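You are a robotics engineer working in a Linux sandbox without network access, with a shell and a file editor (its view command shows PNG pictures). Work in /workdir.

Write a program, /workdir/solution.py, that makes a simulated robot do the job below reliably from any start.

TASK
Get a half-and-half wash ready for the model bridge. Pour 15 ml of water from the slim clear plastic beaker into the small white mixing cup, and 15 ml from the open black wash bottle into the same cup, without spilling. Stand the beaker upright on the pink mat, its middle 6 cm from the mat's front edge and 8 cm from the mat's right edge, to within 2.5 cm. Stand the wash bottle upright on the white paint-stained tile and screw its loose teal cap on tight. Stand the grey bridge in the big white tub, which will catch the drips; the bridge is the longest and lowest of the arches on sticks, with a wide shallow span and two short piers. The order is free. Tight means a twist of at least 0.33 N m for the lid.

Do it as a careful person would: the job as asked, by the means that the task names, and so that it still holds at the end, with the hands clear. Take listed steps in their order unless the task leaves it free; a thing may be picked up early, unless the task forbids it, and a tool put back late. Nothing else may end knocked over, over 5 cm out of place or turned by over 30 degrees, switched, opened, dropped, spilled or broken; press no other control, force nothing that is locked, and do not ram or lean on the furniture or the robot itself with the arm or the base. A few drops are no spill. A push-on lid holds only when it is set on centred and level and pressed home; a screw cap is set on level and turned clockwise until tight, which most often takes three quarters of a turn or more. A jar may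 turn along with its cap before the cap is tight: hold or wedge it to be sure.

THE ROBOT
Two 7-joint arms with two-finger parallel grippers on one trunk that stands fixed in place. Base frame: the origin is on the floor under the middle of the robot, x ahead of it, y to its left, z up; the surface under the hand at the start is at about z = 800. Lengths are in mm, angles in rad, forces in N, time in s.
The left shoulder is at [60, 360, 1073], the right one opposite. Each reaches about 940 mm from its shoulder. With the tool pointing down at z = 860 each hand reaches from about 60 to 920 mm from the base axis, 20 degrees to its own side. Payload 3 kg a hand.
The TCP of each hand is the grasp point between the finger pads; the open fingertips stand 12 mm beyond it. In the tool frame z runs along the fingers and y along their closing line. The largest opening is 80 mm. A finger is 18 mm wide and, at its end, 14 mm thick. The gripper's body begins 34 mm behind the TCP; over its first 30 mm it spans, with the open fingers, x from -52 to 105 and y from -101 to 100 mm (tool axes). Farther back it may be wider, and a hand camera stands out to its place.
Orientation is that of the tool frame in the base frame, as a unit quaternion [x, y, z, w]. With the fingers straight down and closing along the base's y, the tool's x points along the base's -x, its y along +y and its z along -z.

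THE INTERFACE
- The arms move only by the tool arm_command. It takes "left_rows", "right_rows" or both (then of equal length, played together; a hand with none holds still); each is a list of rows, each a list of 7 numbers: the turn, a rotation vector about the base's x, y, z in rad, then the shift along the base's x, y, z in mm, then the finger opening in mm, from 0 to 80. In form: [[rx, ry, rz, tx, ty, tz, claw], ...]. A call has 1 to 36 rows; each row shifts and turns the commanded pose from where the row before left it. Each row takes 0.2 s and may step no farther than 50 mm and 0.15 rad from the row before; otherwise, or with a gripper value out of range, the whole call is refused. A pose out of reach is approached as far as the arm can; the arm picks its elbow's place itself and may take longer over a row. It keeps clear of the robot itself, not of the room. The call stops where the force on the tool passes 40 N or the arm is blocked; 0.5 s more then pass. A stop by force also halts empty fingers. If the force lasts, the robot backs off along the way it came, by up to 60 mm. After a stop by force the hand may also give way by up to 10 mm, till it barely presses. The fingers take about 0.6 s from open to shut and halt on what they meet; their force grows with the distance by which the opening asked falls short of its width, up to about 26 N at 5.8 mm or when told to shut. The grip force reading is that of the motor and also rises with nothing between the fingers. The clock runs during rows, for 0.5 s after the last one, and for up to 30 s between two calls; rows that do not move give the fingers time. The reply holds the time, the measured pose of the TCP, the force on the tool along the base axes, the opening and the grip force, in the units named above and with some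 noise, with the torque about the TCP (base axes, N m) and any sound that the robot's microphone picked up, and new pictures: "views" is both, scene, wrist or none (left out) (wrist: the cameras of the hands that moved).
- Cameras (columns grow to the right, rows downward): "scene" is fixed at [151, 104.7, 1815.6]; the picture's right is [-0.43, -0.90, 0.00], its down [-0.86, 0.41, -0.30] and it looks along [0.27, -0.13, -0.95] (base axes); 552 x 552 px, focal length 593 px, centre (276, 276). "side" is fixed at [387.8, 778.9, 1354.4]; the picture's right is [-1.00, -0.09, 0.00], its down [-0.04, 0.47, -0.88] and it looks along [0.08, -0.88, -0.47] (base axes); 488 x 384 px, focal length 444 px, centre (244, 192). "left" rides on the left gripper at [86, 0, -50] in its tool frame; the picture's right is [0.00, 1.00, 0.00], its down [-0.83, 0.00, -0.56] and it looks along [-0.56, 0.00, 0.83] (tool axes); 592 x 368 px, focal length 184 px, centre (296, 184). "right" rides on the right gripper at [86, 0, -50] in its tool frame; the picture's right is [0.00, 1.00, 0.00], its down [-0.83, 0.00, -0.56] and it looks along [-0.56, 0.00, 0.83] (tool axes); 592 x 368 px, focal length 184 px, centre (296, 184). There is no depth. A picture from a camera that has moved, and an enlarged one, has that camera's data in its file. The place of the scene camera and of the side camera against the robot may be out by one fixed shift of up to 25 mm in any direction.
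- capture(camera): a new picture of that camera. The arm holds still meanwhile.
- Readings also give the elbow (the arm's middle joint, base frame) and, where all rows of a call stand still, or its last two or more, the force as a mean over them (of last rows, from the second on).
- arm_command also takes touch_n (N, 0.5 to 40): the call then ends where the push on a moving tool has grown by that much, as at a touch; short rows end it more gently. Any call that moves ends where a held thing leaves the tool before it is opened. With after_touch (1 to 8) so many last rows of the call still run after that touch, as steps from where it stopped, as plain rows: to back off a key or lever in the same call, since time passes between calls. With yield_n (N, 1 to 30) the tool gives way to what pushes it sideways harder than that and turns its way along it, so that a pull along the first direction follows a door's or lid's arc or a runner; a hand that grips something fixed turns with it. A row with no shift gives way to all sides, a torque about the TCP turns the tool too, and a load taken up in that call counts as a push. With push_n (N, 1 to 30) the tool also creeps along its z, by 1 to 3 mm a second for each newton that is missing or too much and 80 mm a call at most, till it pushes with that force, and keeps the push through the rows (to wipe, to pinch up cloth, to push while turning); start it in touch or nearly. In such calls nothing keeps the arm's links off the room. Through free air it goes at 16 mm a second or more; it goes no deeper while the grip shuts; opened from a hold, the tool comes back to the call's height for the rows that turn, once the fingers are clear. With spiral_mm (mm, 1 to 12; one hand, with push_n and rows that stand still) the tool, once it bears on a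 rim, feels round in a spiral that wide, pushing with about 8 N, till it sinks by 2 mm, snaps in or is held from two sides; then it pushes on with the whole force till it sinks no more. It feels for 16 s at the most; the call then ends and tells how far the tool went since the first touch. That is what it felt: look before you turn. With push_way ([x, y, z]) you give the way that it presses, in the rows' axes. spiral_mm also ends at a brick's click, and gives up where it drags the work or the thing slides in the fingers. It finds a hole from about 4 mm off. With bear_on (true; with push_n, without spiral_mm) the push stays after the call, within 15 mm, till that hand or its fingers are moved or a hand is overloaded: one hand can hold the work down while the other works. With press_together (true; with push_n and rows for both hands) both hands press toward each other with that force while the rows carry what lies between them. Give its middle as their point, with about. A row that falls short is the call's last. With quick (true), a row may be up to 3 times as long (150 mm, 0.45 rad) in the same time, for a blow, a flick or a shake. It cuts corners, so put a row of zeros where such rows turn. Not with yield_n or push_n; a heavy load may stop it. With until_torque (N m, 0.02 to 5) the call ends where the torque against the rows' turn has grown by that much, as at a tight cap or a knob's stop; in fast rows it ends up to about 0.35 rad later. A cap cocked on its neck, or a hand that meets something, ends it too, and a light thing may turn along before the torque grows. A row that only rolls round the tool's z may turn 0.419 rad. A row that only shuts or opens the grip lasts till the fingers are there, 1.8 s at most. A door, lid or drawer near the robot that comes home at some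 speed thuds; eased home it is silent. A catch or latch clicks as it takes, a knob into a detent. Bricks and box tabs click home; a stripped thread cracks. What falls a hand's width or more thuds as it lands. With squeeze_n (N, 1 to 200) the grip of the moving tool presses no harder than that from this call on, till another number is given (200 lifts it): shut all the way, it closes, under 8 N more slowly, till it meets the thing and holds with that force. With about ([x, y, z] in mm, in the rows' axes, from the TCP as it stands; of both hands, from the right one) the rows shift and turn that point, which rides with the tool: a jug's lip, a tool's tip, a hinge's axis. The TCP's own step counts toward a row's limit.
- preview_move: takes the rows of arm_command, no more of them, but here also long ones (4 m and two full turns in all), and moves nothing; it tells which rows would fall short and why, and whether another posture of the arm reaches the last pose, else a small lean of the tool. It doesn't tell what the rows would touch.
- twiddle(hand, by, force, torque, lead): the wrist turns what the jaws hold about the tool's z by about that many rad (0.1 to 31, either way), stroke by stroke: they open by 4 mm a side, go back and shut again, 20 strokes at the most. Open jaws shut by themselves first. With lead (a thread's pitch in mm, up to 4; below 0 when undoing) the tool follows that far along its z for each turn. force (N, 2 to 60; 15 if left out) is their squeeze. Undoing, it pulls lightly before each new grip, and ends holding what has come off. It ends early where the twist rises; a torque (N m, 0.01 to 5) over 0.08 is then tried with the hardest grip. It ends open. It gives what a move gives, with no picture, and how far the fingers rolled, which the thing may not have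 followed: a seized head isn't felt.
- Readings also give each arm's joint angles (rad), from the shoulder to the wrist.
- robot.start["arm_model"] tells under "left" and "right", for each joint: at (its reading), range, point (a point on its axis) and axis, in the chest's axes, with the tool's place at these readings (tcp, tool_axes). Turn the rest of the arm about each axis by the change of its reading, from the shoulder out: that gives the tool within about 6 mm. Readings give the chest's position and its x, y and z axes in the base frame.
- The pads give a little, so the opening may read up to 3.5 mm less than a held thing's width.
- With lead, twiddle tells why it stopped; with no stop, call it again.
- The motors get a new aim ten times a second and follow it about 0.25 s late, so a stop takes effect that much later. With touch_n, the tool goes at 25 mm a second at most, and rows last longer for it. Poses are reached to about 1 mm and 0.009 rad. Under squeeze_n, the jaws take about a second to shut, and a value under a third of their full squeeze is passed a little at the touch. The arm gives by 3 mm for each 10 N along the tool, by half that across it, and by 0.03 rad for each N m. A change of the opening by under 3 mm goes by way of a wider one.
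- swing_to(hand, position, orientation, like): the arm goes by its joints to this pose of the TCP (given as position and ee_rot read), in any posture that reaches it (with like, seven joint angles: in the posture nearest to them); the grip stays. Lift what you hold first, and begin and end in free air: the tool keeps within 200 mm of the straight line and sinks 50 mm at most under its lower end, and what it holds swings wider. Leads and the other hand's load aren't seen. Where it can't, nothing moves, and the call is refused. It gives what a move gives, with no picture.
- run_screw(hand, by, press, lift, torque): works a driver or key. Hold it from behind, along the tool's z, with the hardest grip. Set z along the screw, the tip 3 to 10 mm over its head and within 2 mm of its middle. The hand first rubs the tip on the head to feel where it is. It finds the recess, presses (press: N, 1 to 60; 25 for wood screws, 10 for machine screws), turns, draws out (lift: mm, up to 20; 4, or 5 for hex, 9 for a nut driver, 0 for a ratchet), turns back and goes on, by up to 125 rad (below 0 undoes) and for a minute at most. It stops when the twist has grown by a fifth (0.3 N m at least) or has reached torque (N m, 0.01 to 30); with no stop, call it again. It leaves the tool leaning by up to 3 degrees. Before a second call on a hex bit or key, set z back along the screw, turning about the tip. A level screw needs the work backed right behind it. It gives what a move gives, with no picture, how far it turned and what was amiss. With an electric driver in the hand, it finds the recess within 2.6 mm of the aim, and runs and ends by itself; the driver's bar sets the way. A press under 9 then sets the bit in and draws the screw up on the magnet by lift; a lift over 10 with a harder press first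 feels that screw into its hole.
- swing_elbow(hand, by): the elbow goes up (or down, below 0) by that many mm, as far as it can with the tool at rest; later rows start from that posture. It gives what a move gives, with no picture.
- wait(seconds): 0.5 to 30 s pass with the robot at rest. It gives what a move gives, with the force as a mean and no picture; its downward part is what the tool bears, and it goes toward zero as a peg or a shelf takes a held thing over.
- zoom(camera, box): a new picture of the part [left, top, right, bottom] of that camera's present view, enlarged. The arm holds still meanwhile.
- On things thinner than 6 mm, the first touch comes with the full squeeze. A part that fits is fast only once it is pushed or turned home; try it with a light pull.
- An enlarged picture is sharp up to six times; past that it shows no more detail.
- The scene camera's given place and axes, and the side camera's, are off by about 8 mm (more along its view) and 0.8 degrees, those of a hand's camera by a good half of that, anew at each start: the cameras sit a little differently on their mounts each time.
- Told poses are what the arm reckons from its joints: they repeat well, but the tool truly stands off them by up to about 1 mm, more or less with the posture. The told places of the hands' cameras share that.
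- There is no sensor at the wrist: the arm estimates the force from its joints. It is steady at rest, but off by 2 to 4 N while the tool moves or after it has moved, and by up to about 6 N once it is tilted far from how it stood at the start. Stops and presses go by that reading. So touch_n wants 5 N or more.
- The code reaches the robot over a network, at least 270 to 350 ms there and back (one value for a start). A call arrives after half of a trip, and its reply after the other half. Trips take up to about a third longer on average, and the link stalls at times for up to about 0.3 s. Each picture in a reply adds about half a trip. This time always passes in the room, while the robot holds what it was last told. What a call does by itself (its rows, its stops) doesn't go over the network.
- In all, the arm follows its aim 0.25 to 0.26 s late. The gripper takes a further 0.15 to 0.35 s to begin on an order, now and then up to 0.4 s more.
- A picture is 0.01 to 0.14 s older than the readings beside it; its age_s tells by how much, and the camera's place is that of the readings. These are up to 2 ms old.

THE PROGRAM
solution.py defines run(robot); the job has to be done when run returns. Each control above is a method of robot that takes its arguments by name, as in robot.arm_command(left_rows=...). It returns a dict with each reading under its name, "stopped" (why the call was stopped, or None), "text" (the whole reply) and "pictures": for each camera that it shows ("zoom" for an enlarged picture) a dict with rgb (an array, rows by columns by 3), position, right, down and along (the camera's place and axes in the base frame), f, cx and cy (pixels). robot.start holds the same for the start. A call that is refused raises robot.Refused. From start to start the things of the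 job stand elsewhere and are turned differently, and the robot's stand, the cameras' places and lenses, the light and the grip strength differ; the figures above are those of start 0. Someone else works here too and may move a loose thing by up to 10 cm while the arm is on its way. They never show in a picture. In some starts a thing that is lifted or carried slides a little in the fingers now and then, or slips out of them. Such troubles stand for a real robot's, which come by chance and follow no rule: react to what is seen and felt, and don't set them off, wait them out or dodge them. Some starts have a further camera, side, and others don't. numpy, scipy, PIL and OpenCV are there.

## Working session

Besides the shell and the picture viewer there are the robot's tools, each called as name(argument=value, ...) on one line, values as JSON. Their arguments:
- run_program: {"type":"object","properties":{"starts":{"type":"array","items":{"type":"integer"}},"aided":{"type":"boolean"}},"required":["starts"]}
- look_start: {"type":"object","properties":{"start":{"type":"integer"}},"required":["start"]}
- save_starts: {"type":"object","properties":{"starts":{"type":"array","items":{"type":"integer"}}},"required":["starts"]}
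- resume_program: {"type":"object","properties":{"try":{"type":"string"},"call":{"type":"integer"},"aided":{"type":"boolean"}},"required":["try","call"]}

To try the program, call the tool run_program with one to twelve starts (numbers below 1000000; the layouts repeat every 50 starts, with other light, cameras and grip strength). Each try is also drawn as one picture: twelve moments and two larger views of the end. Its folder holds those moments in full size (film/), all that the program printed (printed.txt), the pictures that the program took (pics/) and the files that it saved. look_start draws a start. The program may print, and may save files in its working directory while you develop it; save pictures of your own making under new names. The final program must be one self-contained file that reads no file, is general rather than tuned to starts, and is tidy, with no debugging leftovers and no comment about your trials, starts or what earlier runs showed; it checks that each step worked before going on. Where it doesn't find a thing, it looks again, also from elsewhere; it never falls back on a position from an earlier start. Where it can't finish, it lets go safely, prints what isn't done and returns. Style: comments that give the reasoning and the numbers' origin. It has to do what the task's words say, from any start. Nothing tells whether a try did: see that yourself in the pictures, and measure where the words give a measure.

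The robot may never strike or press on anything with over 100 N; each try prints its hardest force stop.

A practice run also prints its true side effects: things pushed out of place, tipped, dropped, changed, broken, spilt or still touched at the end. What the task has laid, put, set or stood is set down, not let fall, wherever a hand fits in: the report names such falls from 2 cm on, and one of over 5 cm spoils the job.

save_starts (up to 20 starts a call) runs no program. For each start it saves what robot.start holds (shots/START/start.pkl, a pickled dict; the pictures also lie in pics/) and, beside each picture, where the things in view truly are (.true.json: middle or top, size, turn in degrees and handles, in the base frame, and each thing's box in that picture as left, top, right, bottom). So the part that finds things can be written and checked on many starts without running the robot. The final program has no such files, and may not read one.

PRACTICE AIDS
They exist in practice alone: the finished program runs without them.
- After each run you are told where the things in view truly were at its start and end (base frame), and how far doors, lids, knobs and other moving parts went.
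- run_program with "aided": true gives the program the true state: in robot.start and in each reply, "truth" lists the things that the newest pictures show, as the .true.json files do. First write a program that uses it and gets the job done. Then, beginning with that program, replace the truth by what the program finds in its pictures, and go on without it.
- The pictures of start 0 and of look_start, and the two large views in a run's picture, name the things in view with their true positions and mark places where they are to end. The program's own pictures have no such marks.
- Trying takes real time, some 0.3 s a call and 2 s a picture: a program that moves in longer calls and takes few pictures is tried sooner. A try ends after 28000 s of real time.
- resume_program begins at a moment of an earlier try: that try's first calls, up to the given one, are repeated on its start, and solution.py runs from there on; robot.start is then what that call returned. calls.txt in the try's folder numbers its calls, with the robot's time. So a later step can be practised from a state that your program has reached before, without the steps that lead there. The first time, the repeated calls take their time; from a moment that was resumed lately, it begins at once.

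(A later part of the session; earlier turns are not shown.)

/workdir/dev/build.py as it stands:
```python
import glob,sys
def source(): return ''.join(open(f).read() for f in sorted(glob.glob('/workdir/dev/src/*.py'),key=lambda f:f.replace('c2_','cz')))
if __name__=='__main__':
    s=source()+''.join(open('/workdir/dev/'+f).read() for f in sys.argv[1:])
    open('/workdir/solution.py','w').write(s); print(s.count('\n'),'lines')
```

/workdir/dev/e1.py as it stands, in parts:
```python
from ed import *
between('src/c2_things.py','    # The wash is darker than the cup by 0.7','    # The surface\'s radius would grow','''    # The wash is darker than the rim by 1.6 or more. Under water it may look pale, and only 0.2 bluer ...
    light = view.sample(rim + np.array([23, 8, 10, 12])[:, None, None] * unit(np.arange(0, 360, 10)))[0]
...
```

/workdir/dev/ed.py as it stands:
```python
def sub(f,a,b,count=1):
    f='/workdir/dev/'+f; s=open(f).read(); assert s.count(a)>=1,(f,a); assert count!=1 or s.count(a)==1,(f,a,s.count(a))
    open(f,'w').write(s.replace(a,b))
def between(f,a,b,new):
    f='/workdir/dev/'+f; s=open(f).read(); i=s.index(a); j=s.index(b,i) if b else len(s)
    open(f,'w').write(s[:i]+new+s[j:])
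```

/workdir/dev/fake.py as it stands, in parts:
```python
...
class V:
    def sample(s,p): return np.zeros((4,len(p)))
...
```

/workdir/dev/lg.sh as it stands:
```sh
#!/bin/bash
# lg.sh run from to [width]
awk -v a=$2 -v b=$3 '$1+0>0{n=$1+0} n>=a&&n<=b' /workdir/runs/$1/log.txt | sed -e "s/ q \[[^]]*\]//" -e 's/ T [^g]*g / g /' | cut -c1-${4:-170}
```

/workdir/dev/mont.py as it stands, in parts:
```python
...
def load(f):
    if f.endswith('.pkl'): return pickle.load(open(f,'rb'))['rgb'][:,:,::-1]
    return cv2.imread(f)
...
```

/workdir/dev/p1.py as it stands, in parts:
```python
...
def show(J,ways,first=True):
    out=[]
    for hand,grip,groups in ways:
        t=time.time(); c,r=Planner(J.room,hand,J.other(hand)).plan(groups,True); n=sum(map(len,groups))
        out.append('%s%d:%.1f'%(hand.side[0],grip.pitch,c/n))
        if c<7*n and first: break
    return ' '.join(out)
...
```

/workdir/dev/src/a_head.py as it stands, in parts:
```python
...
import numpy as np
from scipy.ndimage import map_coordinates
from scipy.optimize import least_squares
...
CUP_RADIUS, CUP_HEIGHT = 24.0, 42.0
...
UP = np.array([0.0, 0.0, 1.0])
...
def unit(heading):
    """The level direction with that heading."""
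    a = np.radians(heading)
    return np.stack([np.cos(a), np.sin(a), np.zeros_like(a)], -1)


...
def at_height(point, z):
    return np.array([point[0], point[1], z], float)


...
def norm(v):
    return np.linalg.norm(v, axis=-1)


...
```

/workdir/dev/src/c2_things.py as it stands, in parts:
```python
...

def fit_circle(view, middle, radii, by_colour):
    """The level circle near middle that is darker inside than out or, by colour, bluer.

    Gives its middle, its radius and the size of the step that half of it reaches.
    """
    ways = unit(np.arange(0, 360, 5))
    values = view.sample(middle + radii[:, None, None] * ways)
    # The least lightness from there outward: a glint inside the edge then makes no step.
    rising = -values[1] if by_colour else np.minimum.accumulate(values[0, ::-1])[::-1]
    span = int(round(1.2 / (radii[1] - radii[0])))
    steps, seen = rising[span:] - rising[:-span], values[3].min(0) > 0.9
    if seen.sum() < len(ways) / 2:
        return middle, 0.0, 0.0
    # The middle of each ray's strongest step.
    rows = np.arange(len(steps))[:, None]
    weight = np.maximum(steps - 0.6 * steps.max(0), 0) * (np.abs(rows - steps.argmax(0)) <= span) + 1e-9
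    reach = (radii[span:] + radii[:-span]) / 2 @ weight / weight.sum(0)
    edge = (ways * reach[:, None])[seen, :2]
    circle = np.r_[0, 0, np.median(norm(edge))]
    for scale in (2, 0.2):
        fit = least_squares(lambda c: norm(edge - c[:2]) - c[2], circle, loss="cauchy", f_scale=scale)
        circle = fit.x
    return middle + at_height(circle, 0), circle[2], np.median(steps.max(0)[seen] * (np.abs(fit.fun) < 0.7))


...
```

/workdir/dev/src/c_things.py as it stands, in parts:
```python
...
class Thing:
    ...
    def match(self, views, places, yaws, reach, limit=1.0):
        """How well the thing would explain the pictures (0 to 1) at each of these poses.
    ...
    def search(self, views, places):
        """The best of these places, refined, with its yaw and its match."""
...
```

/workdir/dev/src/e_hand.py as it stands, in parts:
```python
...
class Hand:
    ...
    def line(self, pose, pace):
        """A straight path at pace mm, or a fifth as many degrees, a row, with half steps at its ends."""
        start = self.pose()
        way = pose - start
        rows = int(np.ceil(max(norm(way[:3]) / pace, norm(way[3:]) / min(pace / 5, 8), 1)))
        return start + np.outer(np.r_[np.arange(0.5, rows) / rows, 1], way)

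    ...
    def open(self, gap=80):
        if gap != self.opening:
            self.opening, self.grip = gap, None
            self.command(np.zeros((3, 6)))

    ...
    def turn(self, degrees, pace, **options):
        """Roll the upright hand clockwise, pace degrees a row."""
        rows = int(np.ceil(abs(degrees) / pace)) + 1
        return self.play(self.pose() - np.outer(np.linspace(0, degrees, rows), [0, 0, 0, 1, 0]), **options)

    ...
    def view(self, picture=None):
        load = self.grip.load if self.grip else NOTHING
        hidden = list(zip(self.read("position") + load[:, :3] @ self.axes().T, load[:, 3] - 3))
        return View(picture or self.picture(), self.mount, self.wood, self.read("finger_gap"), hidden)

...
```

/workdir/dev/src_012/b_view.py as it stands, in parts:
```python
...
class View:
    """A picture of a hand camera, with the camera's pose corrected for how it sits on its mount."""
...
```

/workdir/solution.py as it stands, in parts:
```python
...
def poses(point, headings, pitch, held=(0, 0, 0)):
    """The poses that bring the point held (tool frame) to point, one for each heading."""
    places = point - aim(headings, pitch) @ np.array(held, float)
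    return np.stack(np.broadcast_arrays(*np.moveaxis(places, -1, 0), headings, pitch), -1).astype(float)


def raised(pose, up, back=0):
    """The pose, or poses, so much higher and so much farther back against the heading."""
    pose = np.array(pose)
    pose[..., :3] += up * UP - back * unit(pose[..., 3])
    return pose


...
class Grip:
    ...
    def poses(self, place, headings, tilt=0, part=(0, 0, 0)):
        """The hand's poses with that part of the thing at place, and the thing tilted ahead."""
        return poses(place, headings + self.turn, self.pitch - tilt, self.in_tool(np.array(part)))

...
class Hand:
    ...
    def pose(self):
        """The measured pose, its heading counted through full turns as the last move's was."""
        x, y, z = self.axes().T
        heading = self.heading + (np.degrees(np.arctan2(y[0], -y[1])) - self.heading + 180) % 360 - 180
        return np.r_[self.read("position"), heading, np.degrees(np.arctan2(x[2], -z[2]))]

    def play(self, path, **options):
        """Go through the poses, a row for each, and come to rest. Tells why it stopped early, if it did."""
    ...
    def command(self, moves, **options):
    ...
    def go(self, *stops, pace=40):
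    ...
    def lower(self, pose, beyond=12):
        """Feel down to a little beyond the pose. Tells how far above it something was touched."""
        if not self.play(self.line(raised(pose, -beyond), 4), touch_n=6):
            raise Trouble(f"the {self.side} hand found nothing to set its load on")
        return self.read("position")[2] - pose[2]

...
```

View /workdir/v/p.png

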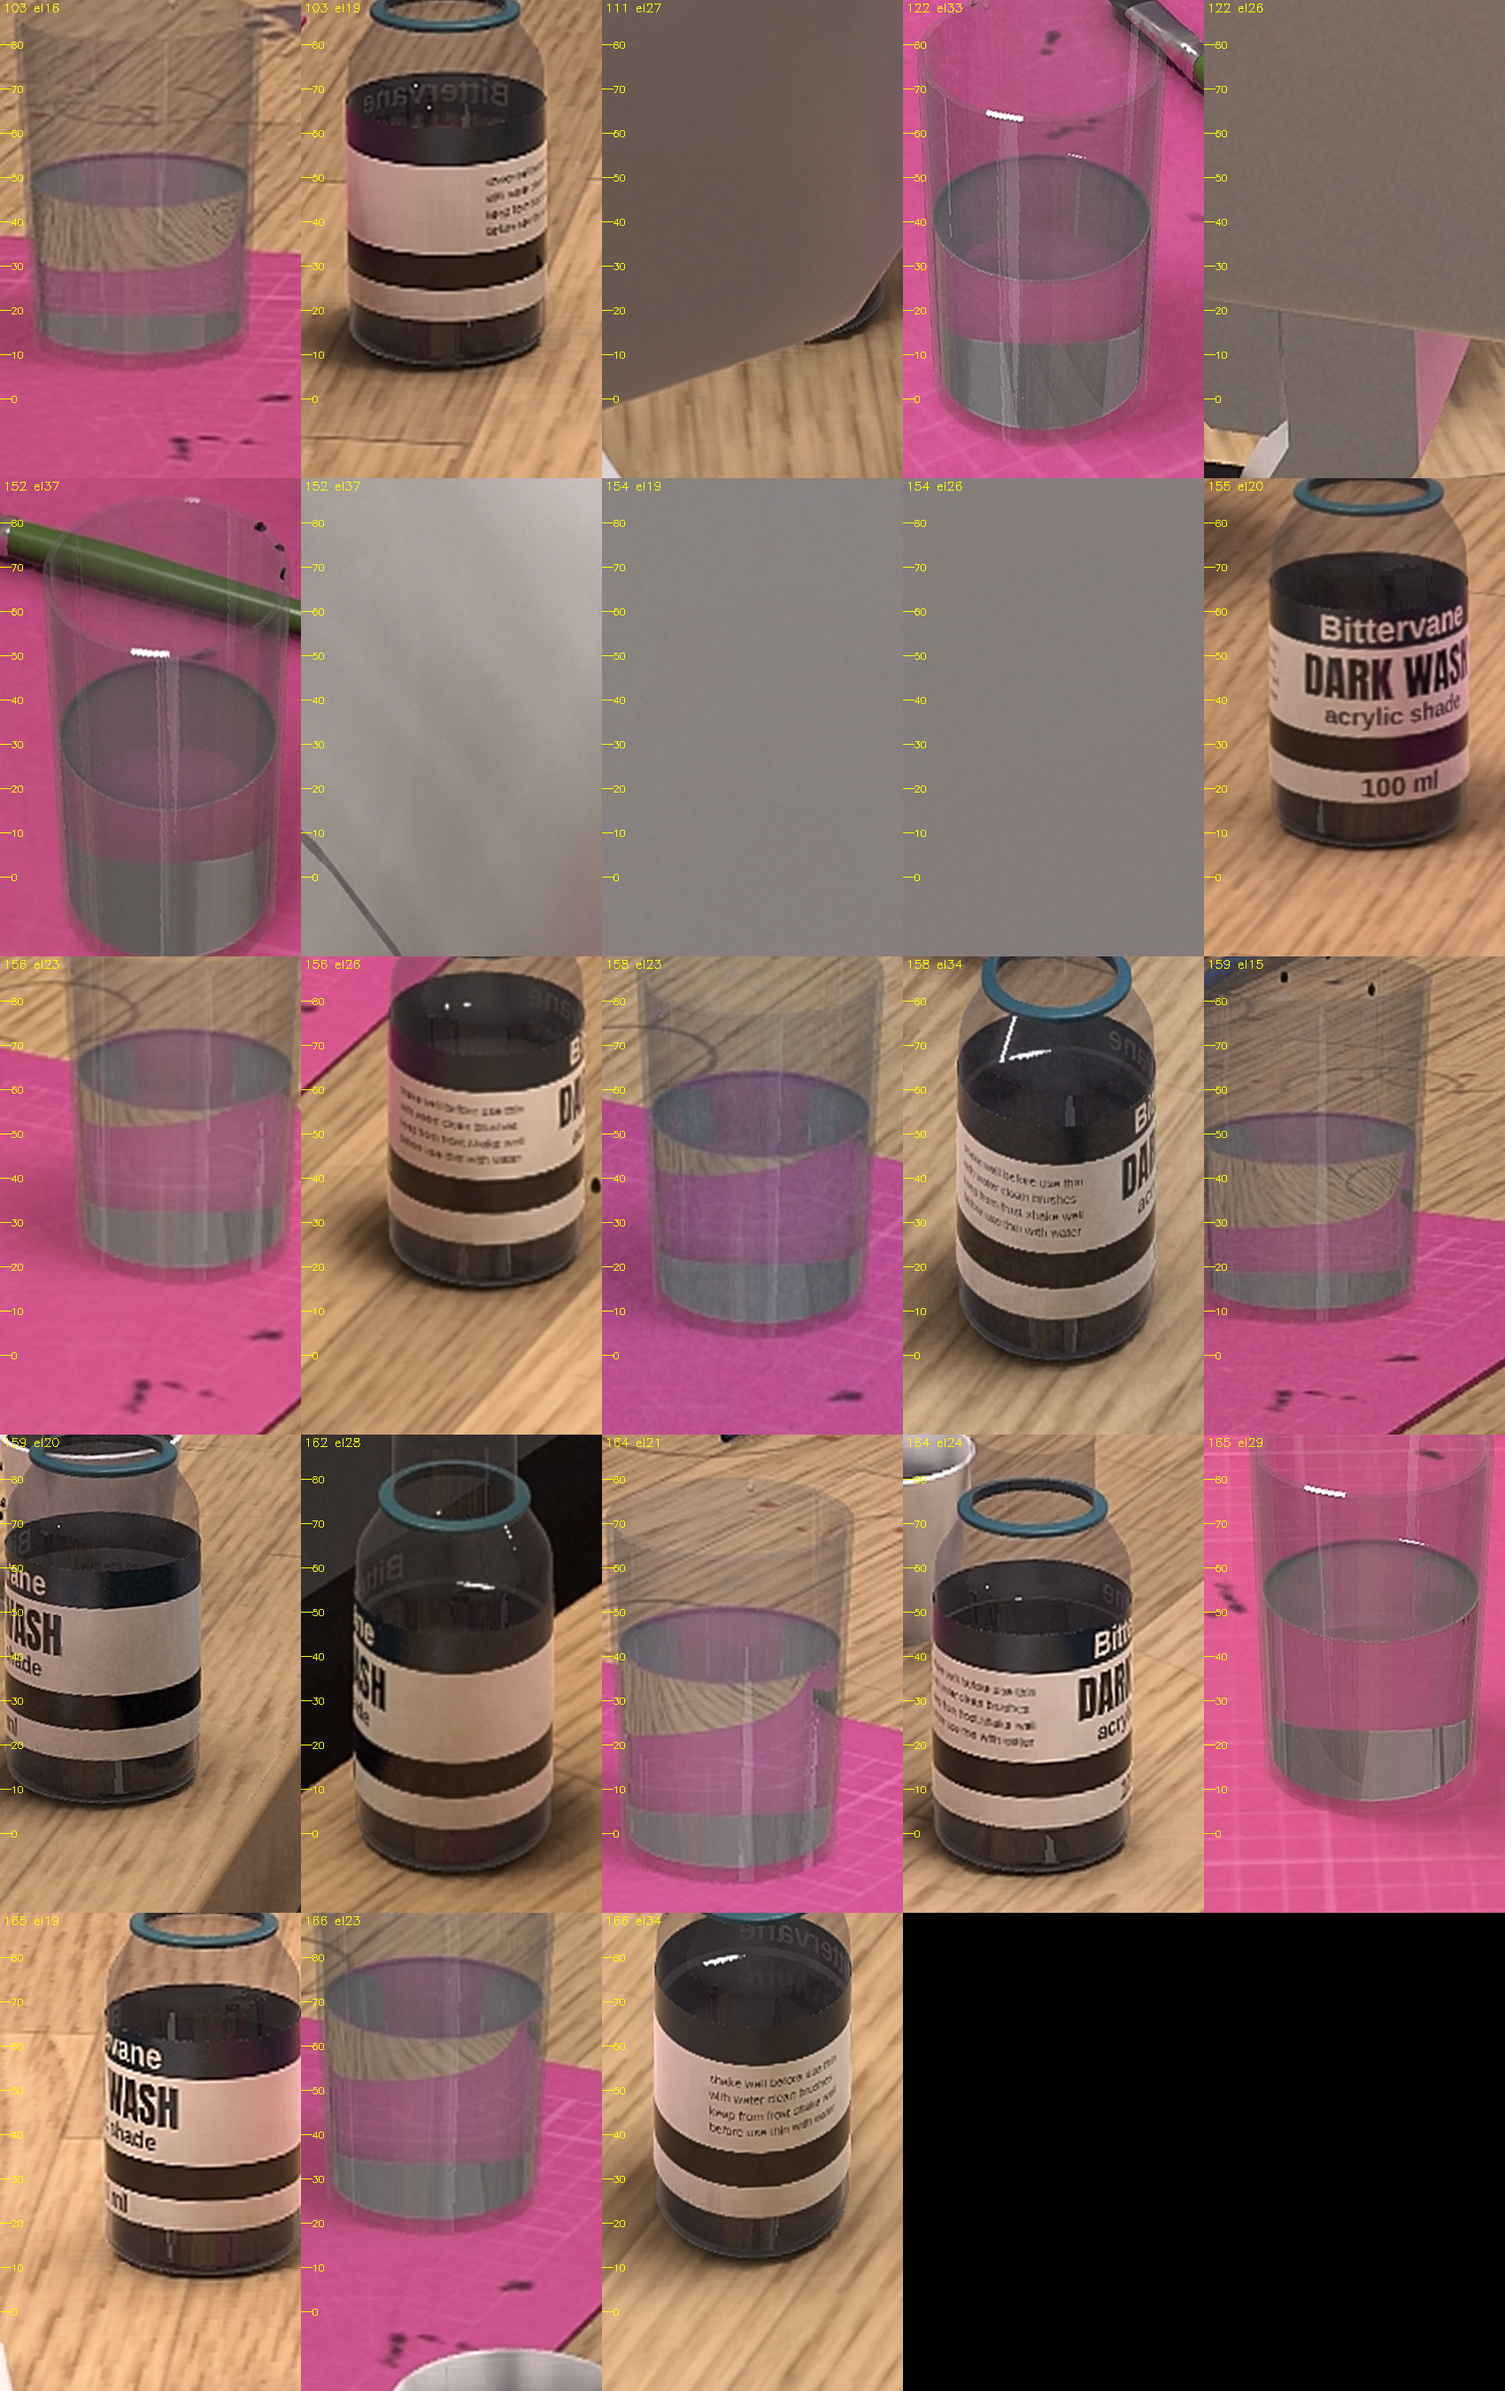

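```bash
cd /workdir/dev && cat > e3.py <<'EOF'
from ed import *
between('src/c2_things.py','def fit_circle(','','''def find_rim(view, cup):
    """The middle of the cup's rim to a tenth of a mm, from where its white ends; None if it doesn't show."""
    ways, radii, middle = unit(np.arange(0, 360, 5)), np.arange(21, 28, 0.1), cup.place + CUP_HEIGHT * UP
    blue = view.sample(middle + radii[:, None, None] * ways)[1]
    steps = blue[:-12] - blue[12:]
    weights = np.maximum(steps - 0.6 * steps.max(0), 1e-9)
    edge = ways[:, :2] * (radii[6:-6] @ weights / weights.sum(0))[:, None]
    circle = [0, 0, CUP_RADIUS]
    for scale in (2, 0.2):
        fit = least_squares(lambda c: norm(edge - c[:2]) - c[2], circle, loss="cauchy", f_scale=scale)
        circle = fit.x
    if np.median(steps.max(0) * (np.abs(fit.fun) < 0.7)) < 0.1:
        return None
    # The rim's known size tells how far away it is.
    return view.origin + (middle + at_height(circle, 0) - view.origin) * CUP_RADIUS / circle[2]


def read_level(view, cup):
    """The ml in the cup, from the height at which a sharp edge runs all round its wall; None if none does."""
    rim = find_rim(view, cup)
    if rim is None:
        return None
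    # The inner wall flares from a radius of 16 mm at the table to 22 at the rim.
    heights, flare = np.arange(2, 48, 0.2), 6 / CUP_HEIGHT
    z = heights[:, None, None]
    light, blue, _, _ = view.sample(rim + (z - CUP_HEIGHT) * UP + (16 + flare * z) * unit(np.arange(0, 360, 2)))
    rows = np.flatnonzero(heights < CUP_HEIGHT)[2:]
    if np.median(light[rows[-1]]) - np.median(light[0]) < 0.9:
        # With water on top the surface may look as pale as the cup, and only bluer.
        steps = np.median(blue[rows - 2] - blue[rows + 2], 1)
        if steps.max() < 0.02:
            return None
        level = heights[rows[steps.argmax()]]
    else:
        # The cup has a soft stain line of its own at 32 mm, and the meniscus shows another edge
        # below the true one: that is the highest of the clear steps that remain.
        steps = np.median(light[rows + 2] - light[rows - 2], 1) - 0.12 * np.exp(-((heights[rows] - 32.2) / 2.6) ** 2)
        edges = rows[(steps == maximum_filter1d(steps, 11)) & (steps > max(0.6 * steps.max(), 0.07))]
        if not len(edges):
            return None
        # Mostly the bench shines through a seam round the surface. Where the seam is dark, the edge is its top.
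        seam_shows = np.median(blue[edges[-1] + 22] - blue[edges[-1] + 4]) > 0.04
        level = heights[edges[-1]] - (0 if seam_shows else 1.5)
    # The liquid is a frustum; the cup's floor and the meniscus take 3.5 mm of its height.
    return max(np.pi * ((16 + flare * (level - 3.5)) ** 3 - 16 ** 3) / (3000 * flare), 0.0)
''')
sub('src/a_head.py','import map_coordinates','import map_coordinates, maximum_filter1d')
EOF
python3 e3.py; cat > lv.py <<'EOF'
import pickle,glob,sys
from build import source
exec(source())
for d in sorted(glob.glob('../runs/%s'%sys.argv[1])):
  print(d[-3:],end=': ')
  for f in sorted(glob.glob(d+'/p*.pkl')):
    P=pickle.load(open(f,'rb'))
    if 'close_up' in P['where'] and 'pour' in ' '.join(P['where']):
        v=View(P,P['mount'],P['wood'],P['state'][P['side']+'_finger_gap'])
        class C: place=P['known']['cup'][0]
        r=read_level(v,C); print(r and round(r,1),end=' ')
  print()
EOF
python3 lv.py '01[56]*'; for s in 155 164 166; do echo == $s; n=$(grep -m1 -n "close_bottle\|start_thread" ../runs/016_start$s/log.txt | cut -d: -f2 | cut -d' ' -f1); bash lg.sh 016_start$s $((n-7)) $((n+8)) 150; done
```

```text
103: 9.6 12.3 12.7 13.8 18.4 34.7 
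111: 8.5 11.9 12.5 13.8 18.6 33.3 
122: 8.5 14.4 16.3 20.1 36.6 
135: 
152: 8.7 11.9 12.7 12.9 17.7 24.8 28.0 29.8 
154: 7.7 14.8 15.0 21.3 37.3 
155: 7.6 12.5 13.5 19.2 27.2 29.5 29.8 32.6 
156: 7.2 13.3 20.4 25.4 28.1 
158: 6.8 15.0 15.6 15.9 20.6 28.0 
159: 6.6 21.6 27.7 34.2 36.9 40.5 
162: 7.7 15.0 15.9 21.3 27.5 29.2 30.5 
164: 5.9 14.5 15.4 20.6 
165: 8.3 14.0 19.7 28.4 
166: 6.1 15.3 16.1 16.7 21.5 22.2 
== 155
91 fetch/take/go l 244.1 [411.1, 212.6, 939.8] F [1.3, -0.8, -0.4] g 62.0 0.1 
92 take/look/picture l 
    search cap 1 25 [369.2 169.6 800. ] 0 1.00 err [-0.8 -0.4]
93 fetch/take/go l 246.4 [408.8, 208.1, 889.2] F [0.5, -0.9, -2.4] g 62.0 0.0 
94 take/look/picture l 
    search cap 1 25 [369.4 169.5 800. ] 0 1.00 err [-0.6 -0.5]
95 fetch/take/go l 249.7 [369.5, 170.8, 814.2] F [0.6, -1.2, 0.8] g 62.0 0.0 
96 fetch/take/shut l 251.9 [369.6, 169.9, 814.2] F [0.6, -1.4, 0.5] g 32.8 42.2 
97 fetch/take/go l 254.6 [368.8, 169.4, 939.6] F [0.4, -0.5, -1.5] g 32.8 42.2  CAP[369 170 934]-90.0/0
    plan left ['sight', 'meet'] 18 0.3s [[255.0, 0.0], [60.0, 0.0]]
98 close_bottle/start_thread/go l 257.2 [513.4, 262.3, 940.0] F [2.5, 1.0, -1.2] g 32.8 42.0  CAP[513 263 934]-60.0/0
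99 start_thread/look/picture l  HELD [-0.6 -0.6  0.5] tilt 0/-0
    search bottle 1 25 [494.7 194.7 800. ] 0 1.00 err [ 0.7 -1.3]
100 start_thread/seat/go l 259.9 [493.1, 193.9, 914.2] F [1.5, 0.5, -0.2] g 32.8 41.8  CAP[493 195 908]-60.0/0
101 start_thread/seat/lower l 261.9 [493.3, 194.4, 904.0] F [1.3, 0.9, 2.5] g 32.8 42.3 stopped in row 5 (left hand): touch CAP[494 195 898]-60.0/0
102 seat/tap/go l 263.6 [493.5, 194.3, 914.8] F [0.8, -1.0, 0.3] g 32.8 41.7  CAP[494 195 909]-60.0/0
103 seat/tap/go l 265.1 [492.9, 192.5, 913.5] F [0.6, -1.1, 0.3] g 32.8 42.0  CAP[493 193 908]-60.0/0
104 seat/tap/lower l 267.0 [492.9, 192.4, 904.2] F [1.1, -1.6, 2.2] g 32.8 42.1 stopped in row 5 (left hand): touch CAP[493 193 898]-60.0/0
105 seat/tap/go l 268.8 [493.1, 192.3, 914.3] F [1.6, -0.5, -0.6] g 32.8 41.9  CAP[493 193 908]-60.0/0
106 seat/tap/go l 270.2 [494.2, 196.6, 914.4] F [0.4, 0.4, 0.7] g 32.8 42.0  CAP[494 197 908]-60.0/0
== 164
82 fetch/take/go l 203.1 [463.5, 278.0, 939.9] F [1.5, -0.2, 0.2] g 61.9 0.0 
83 take/look/picture l 
    search cap 1 25 [420.8 319.5 800. ] 0 1.00 err [ 0.8 -0.5]
84 fetch/take/go l 205.4 [459.8, 280.2, 889.4] F [1.1, 0.6, 0.7] g 61.9 0.1 
85 take/look/picture l 
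    search cap 1 25 [420.7 319.3 800. ] 0 1.00 err [ 0.7 -0.7]
86 fetch/take/go l 208.6 [420.6, 319.6, 814.6] F [2.4, 0.7, -0.8] g 61.9 0.1 
87 fetch/take/shut l 210.6 [420.5, 319.4, 813.9] F [1.4, 1.3, 0.5] g 32.5 43.3 
88 fetch/take/go l 213.4 [419.6, 319.4, 939.0] F [0.4, 1.2, 0.0] g 32.5 42.6  CAP[419 320 933]-90.0/0
    plan left ['sight', 'meet'] 19 0.2s [[255.0, 0.0], [120.0, 0.0]]
89 close_bottle/start_thread/go l 217.8 [488.8, -97.3, 939.2] F [0.8, 1.3, -0.9] g 32.5 43.1  CAP[489 -98 933]30.0/0
90 start_thread/look/picture l  HELD [0.6 0.4 0.3] tilt 0/-0
    search bottle 1 25 [ 470.4 -165.3  800. ] 0 1.00 err [-0.6 -0.3]
91 start_thread/seat/go l 220.3 [471.6, -165.4, 914.3] F [2.0, 0.1, 1.3] g 32.5 43.0  CAP[ 472 -166  908]30.0/1
92 start_thread/seat/lower l 222.2 [471.7, -165.7, 904.0] F [1.2, 2.3, 0.0] g 32.5 43.4 stopped in row 5 (left hand): touch CAP[ 471 -166  898]30.0/0
93 seat/tap/go l 224.0 [471.7, -165.3, 914.0] F [1.5, 2.0, -0.2] g 32.5 42.7  CAP[ 471 -166  908]30.0/0
94 seat/tap/go l 225.5 [471.0, -168.1, 914.9] F [1.1, 1.4, -0.9] g 32.5 43.4  CAP[ 471 -169  909]30.0/0
95 seat/tap/lower l 227.5 [470.5, -167.9, 903.9] F [1.3, 2.0, -1.0] g 32.5 42.7 stopped in row 5 (left hand): touch CAP[ 470 -168  898]30.0/0
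96 seat/tap/go l 229.1 [470.2, -167.8, 914.4] F [2.3, 0.6, 0.8] g 32.5 42.9  CAP[ 470 -168  908]30.0/1
97 seat/tap/go l 230.6 [472.1, -163.8, 914.4] F [1.3, 0.7, 0.2] g 32.5 43.2  CAP[ 472 -164  908]30.0/0
== 166
85 fetch/take/go l 214.1 [398.8, 117.6, 939.4] F [-0.2, -0.7, 1.0] g 62.1 0.0 
86 take/look/picture l 
    search cap 1 25 [369.3 169.5 800. ] 0 1.00 err [-0.7 -0.5]
87 fetch/take/go l 216.4 [397.0, 122.1, 890.0] F [-0.6, 0.3, -0.2] g 62.1 0.0 
88 take/look/picture l 
    search cap 1 25 [368.9 170.4 800. ] 0 1.00 err [-1.1  0.4]
89 fetch/take/go l 219.7 [368.3, 170.6, 814.6] F [-0.3, -0.1, 0.2] g 62.1 0.1 
90 fetch/take/shut l 221.9 [368.3, 170.5, 814.7] F [-0.2, 0.5, -0.2] g 32.7 27.5 
91 fetch/take/go l 224.6 [369.2, 170.6, 939.3] F [-1.0, -0.4, -2.3] g 32.7 27.7  CAP[370 169 933]-89.0/0
    plan left ['sight', 'meet'] 14 0.2s [[180.0, 0.0], [90.0, 0.0]]
92 close_bottle/start_thread/go l 227.7 [504.3, 74.7, 938.5] F [-0.2, -0.1, -0.4] g 32.7 28.1  CAP[506  75 932]-29.0/0
93 start_thread/look/picture l  HELD [-1.7 -0.3  0. ] tilt 0/-0
    search bottle 1 25 [432.6  75.  800. ] 0 1.00 err [-0.4  1. ]
94 start_thread/seat/go l 230.4 [431.7, 74.9, 914.7] F [-0.2, 0.0, 0.6] g 32.7 28.0  CAP[434  75 908]-29.0/0
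95 start_thread/seat/lower l 232.4 [432.5, 74.4, 904.4] F [0.2, -0.3, -0.2] g 32.7 27.8 stopped in row 6 (left hand): touch CAP[434  75 898]-29.0/1
96 seat/tap/go l 234.1 [432.4, 74.4, 913.9] F [-0.3, -0.1, -1.4] g 32.7 27.7  CAP[434  74 908]-29.0/1
97 seat/tap/go l 235.6 [430.4, 74.6, 914.6] F [-0.1, -0.1, -1.3] g 32.7 28.2  CAP[432  75 908]-29.0/1
98 seat/tap/lower l 237.6 [430.4, 73.7, 904.5] F [0.3, 0.0, -0.6] g 32.7 28.2 stopped in row 6 (left hand): touch CAP[432  74 898]-29.0/0
99 seat/tap/go l 239.1 [429.7, 73.9, 914.2] F [0.2, -0.5, -0.4] g 32.7 28.8  CAP[431  74 908]-29.0/0
100 seat/tap/go l 240.5 [434.5, 74.3, 914.9] F [0.2, -0.2, -0.7] g 32.7 27.4  CAP[436  74 908]-29.0/0
```

```bash
cd /workdir/dev && cat > taps.py <<'EOF'
import re,glob,sys,numpy as np
for d in sorted(glob.glob('../runs/%s'%sys.argv[1])):
    print(d[-3:],end=': '); B=None; C=None
    for l in open(d+'/log.txt'):
        m=re.search(r'BOTTLE\[([^]]*)\]([-\d.]+)/(\d+)',l)
        if m: B=np.array(m[1].split(),float); by=m[2]
        m=re.search(r'CAP\[([^]]*)\]([-\d.]+)/(\d+)',l)
        if m: C=np.array(m[1].split(),float); cy=m[2]; ct=m[3]
        if 'start_thread/look' in l: print('\n     held',re.search(r'HELD (\[[^]]*\])',l)[1] if 'HELD' in l else '','yaw',(float(cy)-float(by))%360,end=' ')
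        if re.match(r'\d+ \S*(seat|tap|start_thread)/lower',l):
            p=np.array(eval(re.search(r'\[[^]]*\]',l)[0])); print('(%.1f %.1f|%d %d) %.0f'%(*(p-B)[:2],*(C-B)[:2],p[2]-904.5),end=' ')
    print()
EOF
python3 taps.py '01[256]*'; bash lg.sh 016_start166 165 190 140
```

```text
rt0: 165 fetch/take/go l 376.9 [493.5, 179.0, 813.5] F [-0.3, 0.7, 0.0] g 61.8 0.0 
166 fetch/take/shut l 379.2 [493.5, 178.9, 813.5] F [-0.3, 0.8, 0.2] g 32.7 27.7 
167 fetch/take/go l 381.9 [492.5, 179.4, 939.5] F [0.1, -0.3, -1.2] g 32.9 28.1  CAP[493 179 934]-119.0/0
    plan left ['sight', 'meet'] 15 0.1s [[180.0, 0.0], [90.0, 0.0]]
168 close_bottle/start_thread/go l 386.1 [502.8, 74.1, 939.6] F [-1.7, 0.0, 0.9] g 32.9 27.9  CAP[504  74 934]-14.0/0
169 start_thread/look/picture l  HELD [-1.2  0.1  0.9] tilt 0/0
    search bottle 1 25 [432.3  75.  800. ] 0 1.00 err [-0.7  1. ]
170 start_thread/seat/go l 388.8 [431.7, 74.3, 914.9] F [-0.7, -0.1, -0.5] g 32.7 28.1  CAP[433  74 908]-18.0/0
171 start_thread/seat/lower l 391.2 [432.8, 74.1, 895.2] F [-0.6, 0.1, 0.1] g 32.7 28.0 stopped in row 8 (left hand): touch CAP[434  74 889]
172 close_bottle/start_thread/turn l 394.2 [433.4, 73.2, 893.7] F [-0.6, -0.7, 6.3] g 32.7 28.2  CAP[433  73 887]-153.0/0
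173 start_thread/grip_anew/open l 396.5 [433.5, 73.3, 893.7] F [-0.2, -0.4, -1.1] g 46.7 0.0 
174 start_thread/grip_anew/turn l 399.0 [432.0, 74.5, 890.2] F [-1.4, 0.4, -0.3] g 46.7 0.1 
175 start_thread/grip_anew/go l 400.5 [432.4, 74.6, 894.0] F [-1.2, 0.2, -1.0] g 46.7 0.0 
176 start_thread/grip_anew/shut l 402.6 [432.9, 74.4, 894.1] F [-1.6, 0.5, -0.9] g 32.7 27.7  BOTTLE[433  74 845]-30.0/1 CAP[433  74 887]-15
177 close_bottle/start_thread/turn l 405.5 [433.3, 74.0, 892.6] F [0.8, 1.2, 5.0] g 32.7 27.4  BOTTLE[434  74 845]-41.0/0 CAP[434  74 886]72
178 start_thread/grip_anew/open l 407.6 [433.1, 74.1, 892.7] F [-0.3, 0.4, -1.0] g 46.7 0.0 
179 start_thread/grip_anew/turn l 410.1 [432.9, 74.5, 889.2] F [-1.5, 0.4, -0.5] g 46.7 0.1 
180 start_thread/grip_anew/go l 411.6 [431.8, 74.7, 892.8] F [-1.1, -0.6, -1.0] g 46.7 0.0 
181 start_thread/grip_anew/shut l 413.7 [431.8, 74.6, 892.7] F [-1.0, -0.6, -1.2] g 32.7 28.1 
182 close_bottle/start_thread/turn l 416.6 [432.1, 73.4, 892.6] F [-2.0, -0.5, 8.4] g 32.7 27.6  BOTTLE[432  73 845]-174.0/0 CAP[432  73 886
183 close_bottle/start_thread/go l 418.5 [432.0, 74.5, 909.0] F [-0.8, -0.7, -1.3] g 0.0 18.4  CAP[433  72 886]-62.0/0
184 recover/open l 420.6 [432.0, 74.4, 908.8] F [-0.9, -0.3, -0.2] g 44.8 0.2 
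185 recover/go l 422.4 [431.8, 75.0, 960.2] F [-0.2, -0.3, -0.4] g 44.8 0.1 
186 recover/open l 424.3 [431.9, 74.9, 960.2] F [0.1, -0.3, -0.4] g 79.9 0.0 
    plan left ['home'] 2 0.1s [[180.0, 10.0]]
187 recover/park/swing l 427.1 [249.6, 680.5, 1099.7] F [-0.7, -0.4, -1.6] g 79.9 0.0 
    plan left [0, 1, 2, 3] 11 0.2s [[180.0, 10.0], [100.0, 15.0], [260.0, 22.0], [170.0, 12.0]]
188 survey/tour/swing l 429.8 [359.8, 259.7, 1099.9] F [0.1, -0.3, -0.1] g 79.9 0.0 
189 survey/tour/go l 431.3 [360.1, 260.2, 1100.0] F [0.0, -0.3, -0.6] g 79.9 0.2 
190 survey/tour/picture l Traceback (most recent call last):
  File "/workdir/dev/taps.py", line 9, in <module>
    if 'start_thread/look' in l: print('\n     held',re.search(r'HELD (\[[^]]*\])',l)[1] if 'HELD' in l else '','yaw',(float(cy)-float(by))%360,end=' ')
                                                                                                                             ^^
NameError: name 'cy' is not defined
```

```bash
cd /workdir/dev && python3 taps.py '01[56]*'; grep -n "not between\|recover" ../runs/016_start152/log.txt | head -2 | cut -c1-40; n=$(grep -m1 "recover" ../runs/016_start152/log.txt | cut -d' ' -f1); bash lg.sh 016_start152 $((n-5)) $((n+2)) 200;  bash lg.sh 016_start166 183 183 300; grep -h "^183" ../runs/016_start166/calls.txt | cut -c1-300
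```

```text
103: 
     held [ 2.  -0.7  0.4] yaw 297.0 (0.1 -0.3|-2 -2) -0 
111: 
     held [ 0.1 -0.4 -1.6] yaw 87.0 (-1.7 -0.5|-1 0) 1 
122: 
     held [-0.7 -0.5  0.1] yaw 46.0 (-1.3 0.5|-1 1) -9 
135: 
     held [0.4 0.4 1.4] yaw 181.0 155:118 recover/open l 285.2 [395.9, -22
157:119 recover/park/swing l 287.7 [499.
113 close_bottle/start_thread/go l 276.4 [331.0, -63.2, 908.6] F [-2.3, -0.9, -1.2] g 32.6 32.2  BOTTLE[330 -63 862]139.0/1 CAP[330 -63 902]-60.0/1
114 close_bottle/start_thread/go l 277.8 [332.1, -64.3, 911.8] F [-0.9, -2.1, -1.2] g 32.6 31.7  BOTTLE[331 -64 865]139.0/0 CAP[331 -64 905]-60.0/0
115 close_bottle/start_thread/picture l  HELD [-0.3  1.1  0.7] tilt 0/0
116 close_bottle/start_thread/go l 280.5 [332.1, -64.5, 997.5] F [-2.0, -2.4, -2.4] g 32.6 31.7  BOTTLE[331 -64 950]139.0/0 CAP[331 -64 991]-60.0/0
    plan left ['meet', 'view'] 9 0.2s [[120.0, 0.0], [15.0, 0.0]]
117 close_bottle/tighten/go l 283.2 [396.3, -21.8, 1046.3] F [0.4, -0.4, -0.2] g 0.0 24.8 stopped in row 9 (left hand): the held thing left the tool heard: thud BOTTLE[353 -42 845]157.0/0 CAP[353 -42 
118 recover/open l 285.2 [395.9, -22.1, 1046.4] F [-0.3, -0.8, 0.2] g 79.9 0.0 
    plan left ['home'] 2 0.1s [[240.0, 10.0]]
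119 recover/park/swing l 287.7 [499.6, 401.0, 1080.9] F [0.5, -2.2, -0.2] g 79.9 0.2 
120 recover/park/swing l 290.2 [250.1, 680.5, 1099.5] F [-0.2, -0.8, 1.5] g 79.9 0.1 
    plan left [0, 1, 2, 3] 11 0.3s [[180.0, 10.0], [100.0, 15.0], [260.0, 22.0], [170.0, 12.0]]
183 close_bottle/start_thread/go l 418.5 [432.0, 74.5, 909.0] F [-0.8, -0.7, -1.3] g 0.0 18.4  CAP[433  72 886]-62.0/0
183 418.5 s arm_commandTraceback (most recent call last):
  File "/workdir/dev/taps.py", line 11, in <module>
    p=np.array(eval(re.search(r'\[[^]]*\]',l)[0])); print('(%.1f %.1f|%d %d) %.0f'%(*(p-B)[:2],*(C-B)[:2],p[2]-904.5),end=' ')
                                                                                      ~^~
TypeError: unsupported operand type(s) for -: 'float' and 'NoneType'
```

```bash
cd /workdir/dev && python3 - <<'EOF'
from ed import *
sub('taps.py',"        m=re.search(r'CAP","        m=re.search(r'search bottle 1 \\d+ \\[([^]]*)\\].*err \\[([^]]*)\\]',l)\n        if m: B=np.r_[np.array(m[1].split(),float)[:2]-np.array(m[2].split(),float),0]\n        m=re.search(r'CAP")
sub('taps.py',"C=None","C=None; by=0")
EOF
python3 taps.py '01[56]*' | tr -d '\n' | sed 's/\([0-9][0-9][0-9]: \)/\n\1/g; s/  */ /g'
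```

```text
103: held [ 2. -0.7 0.4] yaw 297.0 (0.1 -0.3|-2 -2) -0 
111: held [ 0.1 -0.4 -1.6] yaw 87.0 (-1.7 -0.5|-1 0) 1 
122: held [-0.7 -0.5 0.1] yaw 46.0 (-1.3 0.5|-1 1) -9 
135: held [0.4 0.4 1.4] yaw 60.0 (-0.2 -0.2|0 0) -11 
152: held [ 0.9 0.1 -0.1] yaw 45.0 (0.2 0.2|-1 0) -9 
154: held [0.4 0.1 0.2] yaw 204.0 (-1.2 -1.0|-1 -1) -10 
155: held [-0.6 -0.6 0.5] yaw 264.0 (-0.7 -1.6|0 -1) -0 (-1.1 -3.6|-1 -3) -0 (0.4 0.7|1 1) -0 (-1.1 -6.7|-1 -6) -0 (0.8 2.5|1 3) -0 (2.0 -2.0|2 -2) -0 (-2.6 -0.8|-3 0) -0 (-1.8 -7.7|-2 -7) -0 (1.5 4.9|2 5) -0 (0.7 -5.8|1 -6) -0 (-2.5 -3.4|-2 -3) -0 (2.2 0.8|2 1) -1 (-0.9 2.1|-1 2) -1 held [-0. -0.6 -0.5] yaw 100.0 (-1.7 -1.1|-1 0) -9 
156: held [-0.8 0.7 0.1] yaw 65.0 (-0.2 -0.4|1 0) -9 
158: held [ 1.4 -0.1 0.4] yaw 9.0 (0.4 0.6|0 -1) -1 (-0.2 -1.9|-1 -3) -0 (-0.3 2.1|-1 1) -10 
159: held [-0.6 0.2 0. ] yaw 173.0 (0.1 -0.9|0 -1) -10 
162: held [-2.2 0.2 0.9] yaw 335.0 (-0.5 0.1|1 1) -0 (-2.0 -1.5|0 -1) -10 
164: held [0.6 0.4 0.3] yaw 97.0 (0.7 -0.7|0 -1) -0 (-0.5 -2.9|-1 -3) -1 (0.8 1.5|1 1) -1 (-1.1 -5.2|-1 -5) -0 (1.0 3.4|1 3) -0 (2.0 -0.6|2 -1) -0 (-1.6 0.2|-2 0) -1 (-1.2 -7.0|-1 -8) -0 (2.8 5.4|2 5) -0 (2.6 -4.4|2 -5) -1 (-2.5 -2.7|-3 -3) -1 (3.8 2.3|4 2) -0 (-1.4 2.6|-1 2) -0 held [ 0.8 -0.1 0.8] yaw 22.0 (1.1 1.1|0 0) -10 
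165: held [0.6 0. 0.6] yaw 338.0 (0.4 -0.8|1 -1) -10 
166: held [-1.7 -0.3 0. ] yaw 343.0 (-0.5 0.4|1 1) -0 (-2.6 -0.3|-1 0) 0 (2.2 1.0|4 1) 0 (-4.1 0.6|-3 1) 0 (4.1 0.4|6 1) 0 (-0.6 -2.2|1 -2) 0 (-0.6 2.1|1 2) 0 (-6.7 0.7|-5 1) -0 (6.1 0.7|8 1) 0 (-4.1 -1.5|-2 -1) 0 (-4.4 2.3|-3 2) -0 (2.6 -1.4|5 -1) -0 (3.0 2.8|5 3) 0 held [-1.2 0.1 0.9] yaw 358.0 (-0.2 0.1|1 0) -9 
```

```bash
cd /workdir/dev && cp ../solution.py sol_016.py && cat > t_seat.py <<'EOF'

import pickle
np.set_printoptions(precision=1, suppress=True, linewidth=200)
def run(robot):
    robot.start['arm_model']=MODEL
    R=dict(robot.start); h=Hand(robot,'left',R); h.opening=0; h.heading=h.pose()[3]; H=round(h.heading)
    def T(n):
        t=R.get('truth') or []
        if isinstance(t,dict): t=t.get('things',[])
        return [x for x in t if x['name']==n][0]
    def st(): return '%s/%s cap %s/%s'%(T('wash bottle')['centre'],T('wash bottle')['tilt'],T('lid')['centre'],T('lid')['tilt'])
    h.go(h.pose())
    for off in ((1.5,0),(0,2.2),(-2.5,1),(2.5,-2)):
        b=np.array(T('wash bottle')['centre']); rim=np.r_[b[:2]+off,904.5,H,0]
        h.go(raised(rim,10)); t=h.lower(rim,16)
        if t>-4:
            s=h.command(np.zeros((3,6)),push_n=8,spiral_mm=4)
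            print('spiral',off,round(t,1),h.pose()-rim,st(),R['time'],s,R['text'].split('\n')[0][:200])
        h.go(np.r_[h.pose()[:2],915,H,0],pace=8)
    for off in ((0,0),(2,0),(-2,0),(0,2),(0,-2),(3,2),(-3,-2)):
        b=np.array(T('wash bottle')['centre']); top=np.r_[b[:2],890]+off[0]*unit(H)+off[1]*unit(H+90)
        P=lambda d,z,tilt: poses(top+(14.7+d)*unit(H)+z*UP,H,-tilt,(14.7,0,14.5))
        h.go(P(4,8,14)); t=h.lower(P(4,0,14),8); a=st()
        z=t
        s=h.play(np.array([P(2,z,14),P(0,z,14),P(-2,z,14),P(-3,z,12),P(-3,z,9),P(-3,z,6),P(-3,z,3),P(-3,z,0),P(-1.5,z,0),P(0,z,0)]),touch_n=12); c=st()
        t2=h.lower(P(0,0,0),16)
        print('tilt',off,round(t,1),a,s and s[:20],c,round(t2,1),st(),R['time'])
        h.go(np.r_[h.pose()[:2],915,H,0],pace=8)
EOF
python3 - <<'EOF'
import pickle,glob
S=pickle.load(open(sorted(glob.glob('/workdir/runs/016_start155/state*.pkl'))[0],'rb'))
open('/workdir/dev/t_model.py','w').write('\nMODEL=%r\n'%S['model'])
EOF
python3 build.py t_model.py t_seat.py
```

```text
1533 lines
```

resume_program(try="016_start155", call=100, aided=true)

```text
start 155: the program crashed; ended at 308 s after 17 calls; force stops 0; side effects: wash pot/cap is still touched; picture: runs/017_start155/film.png
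truly, at the start (base frame, mm): water beaker middle [393.0, -92.0, 836.0], turned 89.0 degrees; mixing cup middle [415.0, -283.0, 821.0], turned 15.0 degrees; craft mat middle [850.0, 20.0, 792.0], turned -90.0 degrees; wash bottle middle [531.0, 191.0, 845.0], turned -9.0 degrees; palette tile middle [395.0, 36.0, 803.0], turned -151.0 degrees; low model bridge arch middle [821.0, 159.0, 810.0], turned -104.0 degrees; slop tub middle [346.0, 346.0, 840.0], turned 79.0 degrees; booth fan switch middle [756.0, 142.0, 1181.0], turned to -24.0 degrees (shut -24.0, open 24.0); booth light switch middle [770.0, 88.0, 1181.0], turned to 24.0 degrees (shut -24.0, open 24.0); left-hand brick wing wall middle [645.0, -174.0, 806.0], turned -87.0 degrees; right-hand brick wing wall middle [640.0, -105.0, 806.0], turned -93.0 degrees; lid middle [370.0, 170.0, 808.0], turned -90.0 degrees; flat paintbrush middle [705.0, -340.0, 806.0], turned 86.0 degrees; right-hand stone wing wall middle [645.0, -32.0, 806.0], turned -88.0 degrees; mixing cup middle [760.0, -390.0, 823.0], turned -70.0 degrees
truly, at the end (base frame, mm): water beaker middle [610.0, -368.0, 838.0], turned -166.0 degrees; mixing cup middle [415.0, -283.0, 821.0], turned 15.0 degrees; craft mat middle [850.0, 20.0, 792.0], turned -90.0 degrees; wash bottle middle [496.0, 202.0, 852.0], turned 37.0 degrees; palette tile middle [395.0, 36.0, 803.0], turned -151.0 degrees; low model bridge arch middle [821.0, 159.0, 810.0], turned -104.0 degrees; slop tub middle [346.0, 346.0, 840.0], turned 79.0 degrees; lid middle [493.0, 192.0, 894.0], turned -59.0 degrees; right-hand stone wing wall middle [645.0, -32.0, 806.0], turned -88.0 degrees; left-hand brick wing wall middle [782.0, 323.0, 811.0], turned -121.0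 degrees; left-hand stone wing wall middle [737.0, 385.0, 811.0], turned -85.0 degrees; right-hand brick wing wall middle [640.0, -105.0, 806.0], turned -93.0 degrees; booth fan switch middle [756.0, 142.0, 1181.0], turned to -24.0 degrees (shut -24.0, open 24.0); booth light switch middle [770.0, 88.0, 1181.0], turned to 24.0 degrees (shut -24.0, open 24.0); left-hand stone wing wall middle [789.0, -27.0, 806.0], turned -94.0 degrees; airbrush middle [673.0, 550.0, 842.0], turned -90.0 degrees
truly, parts that move: booth fan switch turns from -24 (shut) to 24 (open) degrees: -24 at the start, -24 to -24 on the way, -24 at the end; booth light switch turns from -24 (shut) to 24 (open) degrees: 24 at the start, 24 to 24 on the way, 24 at the end
spiral (1.5, 0) -0.6 [-0.2  0.  -9.9 -0.7 -0.2] [496.0, 196.0, 845.0]/1 cap [496.0, 196.0, 889.0]/0 283.1 None time: 283.1
Traceback (most recent call last):
  File "solution.py", line 1528, in run
    h.go(P(4,8,14)); t=h.lower(P(4,0,14),8); a=st()
                       ~~~~~~~^^^^^^^^^^^^^
  File "solution.py", line 795, in lower
    raise Trouble(f"the {self.side} hand found nothing to set its load on")
<run_path>.Trouble: the left hand found nothing to set its load on
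```

```bash
cd /workdir/dev && python3 - <<'EOF'
from ed import *
between('t_seat.py','    for off in ((1.5,0)','','''    for off in ((0,0),(2,0),(-2,0),(0,2),(0,-2),(3,2),(-3,-2)):
        b=np.array(T('wash bottle')['centre']); top=np.r_[b[:2],890]+off[0]*unit(H)+off[1]*unit(H+90)
        P=lambda d,z,tilt: poses(top+(14.7+d)*unit(H)+z*UP,H,-tilt,(14.7,0,14.5))
        h.go(P(4,8,14)); t=h.lower(P(4,0,14),10); a=st()
        z=t
        s=h.play(np.array([P(2,z,14),P(0,z,14),P(-2,z,14),P(-3,z,12),P(-3,z,9),P(-3,z,6),P(-3,z,3),P(-3,z,0),P(-1.5,z,0),P(0,z,0)]),touch_n=12); c=st()
        t2=h.play(h.line(P(0,-5,0),4),touch_n=6)
        print('tilt',off,round(t,1),a,s and s[:20],c,bool(t2),R['time'])
        h.go(np.r_[h.pose()[:2],915,H,0],pace=8)
        if T('wash bottle')['centre'][2]>847: print('stuck'); return
    for off in ((0,2.2),(-2.5,1),(2.5,-2)):
        b=np.array(T('wash bottle')['centre']); rim=np.r_[b[:2]+off,904.5,H,0]
        h.go(raised(rim,10)); t=h.lower(rim,16); t0=R['time']
        s=h.command(np.zeros((3,6)),push_n=8,spiral_mm=4)
        print('spiral',b,off,round(t,1),h.pose()-rim,st(),R['time']-t0,s,[l for l in R['text'].split('\\n') if 'spiral' in l or 'touch' in l])
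        h.turn(-40,20)
        h.go(np.r_[h.pose()[:2],915,H+40,0],pace=8)
        if T('wash bottle')['centre'][2]>847: print('stuck'); return
''')
sub('t_seat.py',"(T('wash bottle')['centre'],T('wash bottle')['tilt'],T('lid')['centre'],","(np.int32(T('wash bottle')['centre']),T('wash bottle')['tilt'],np.int32(T('lid')['centre']),")
EOF
python3 build.py t_model.py t_seat.py
```

```text
1535 lines
```

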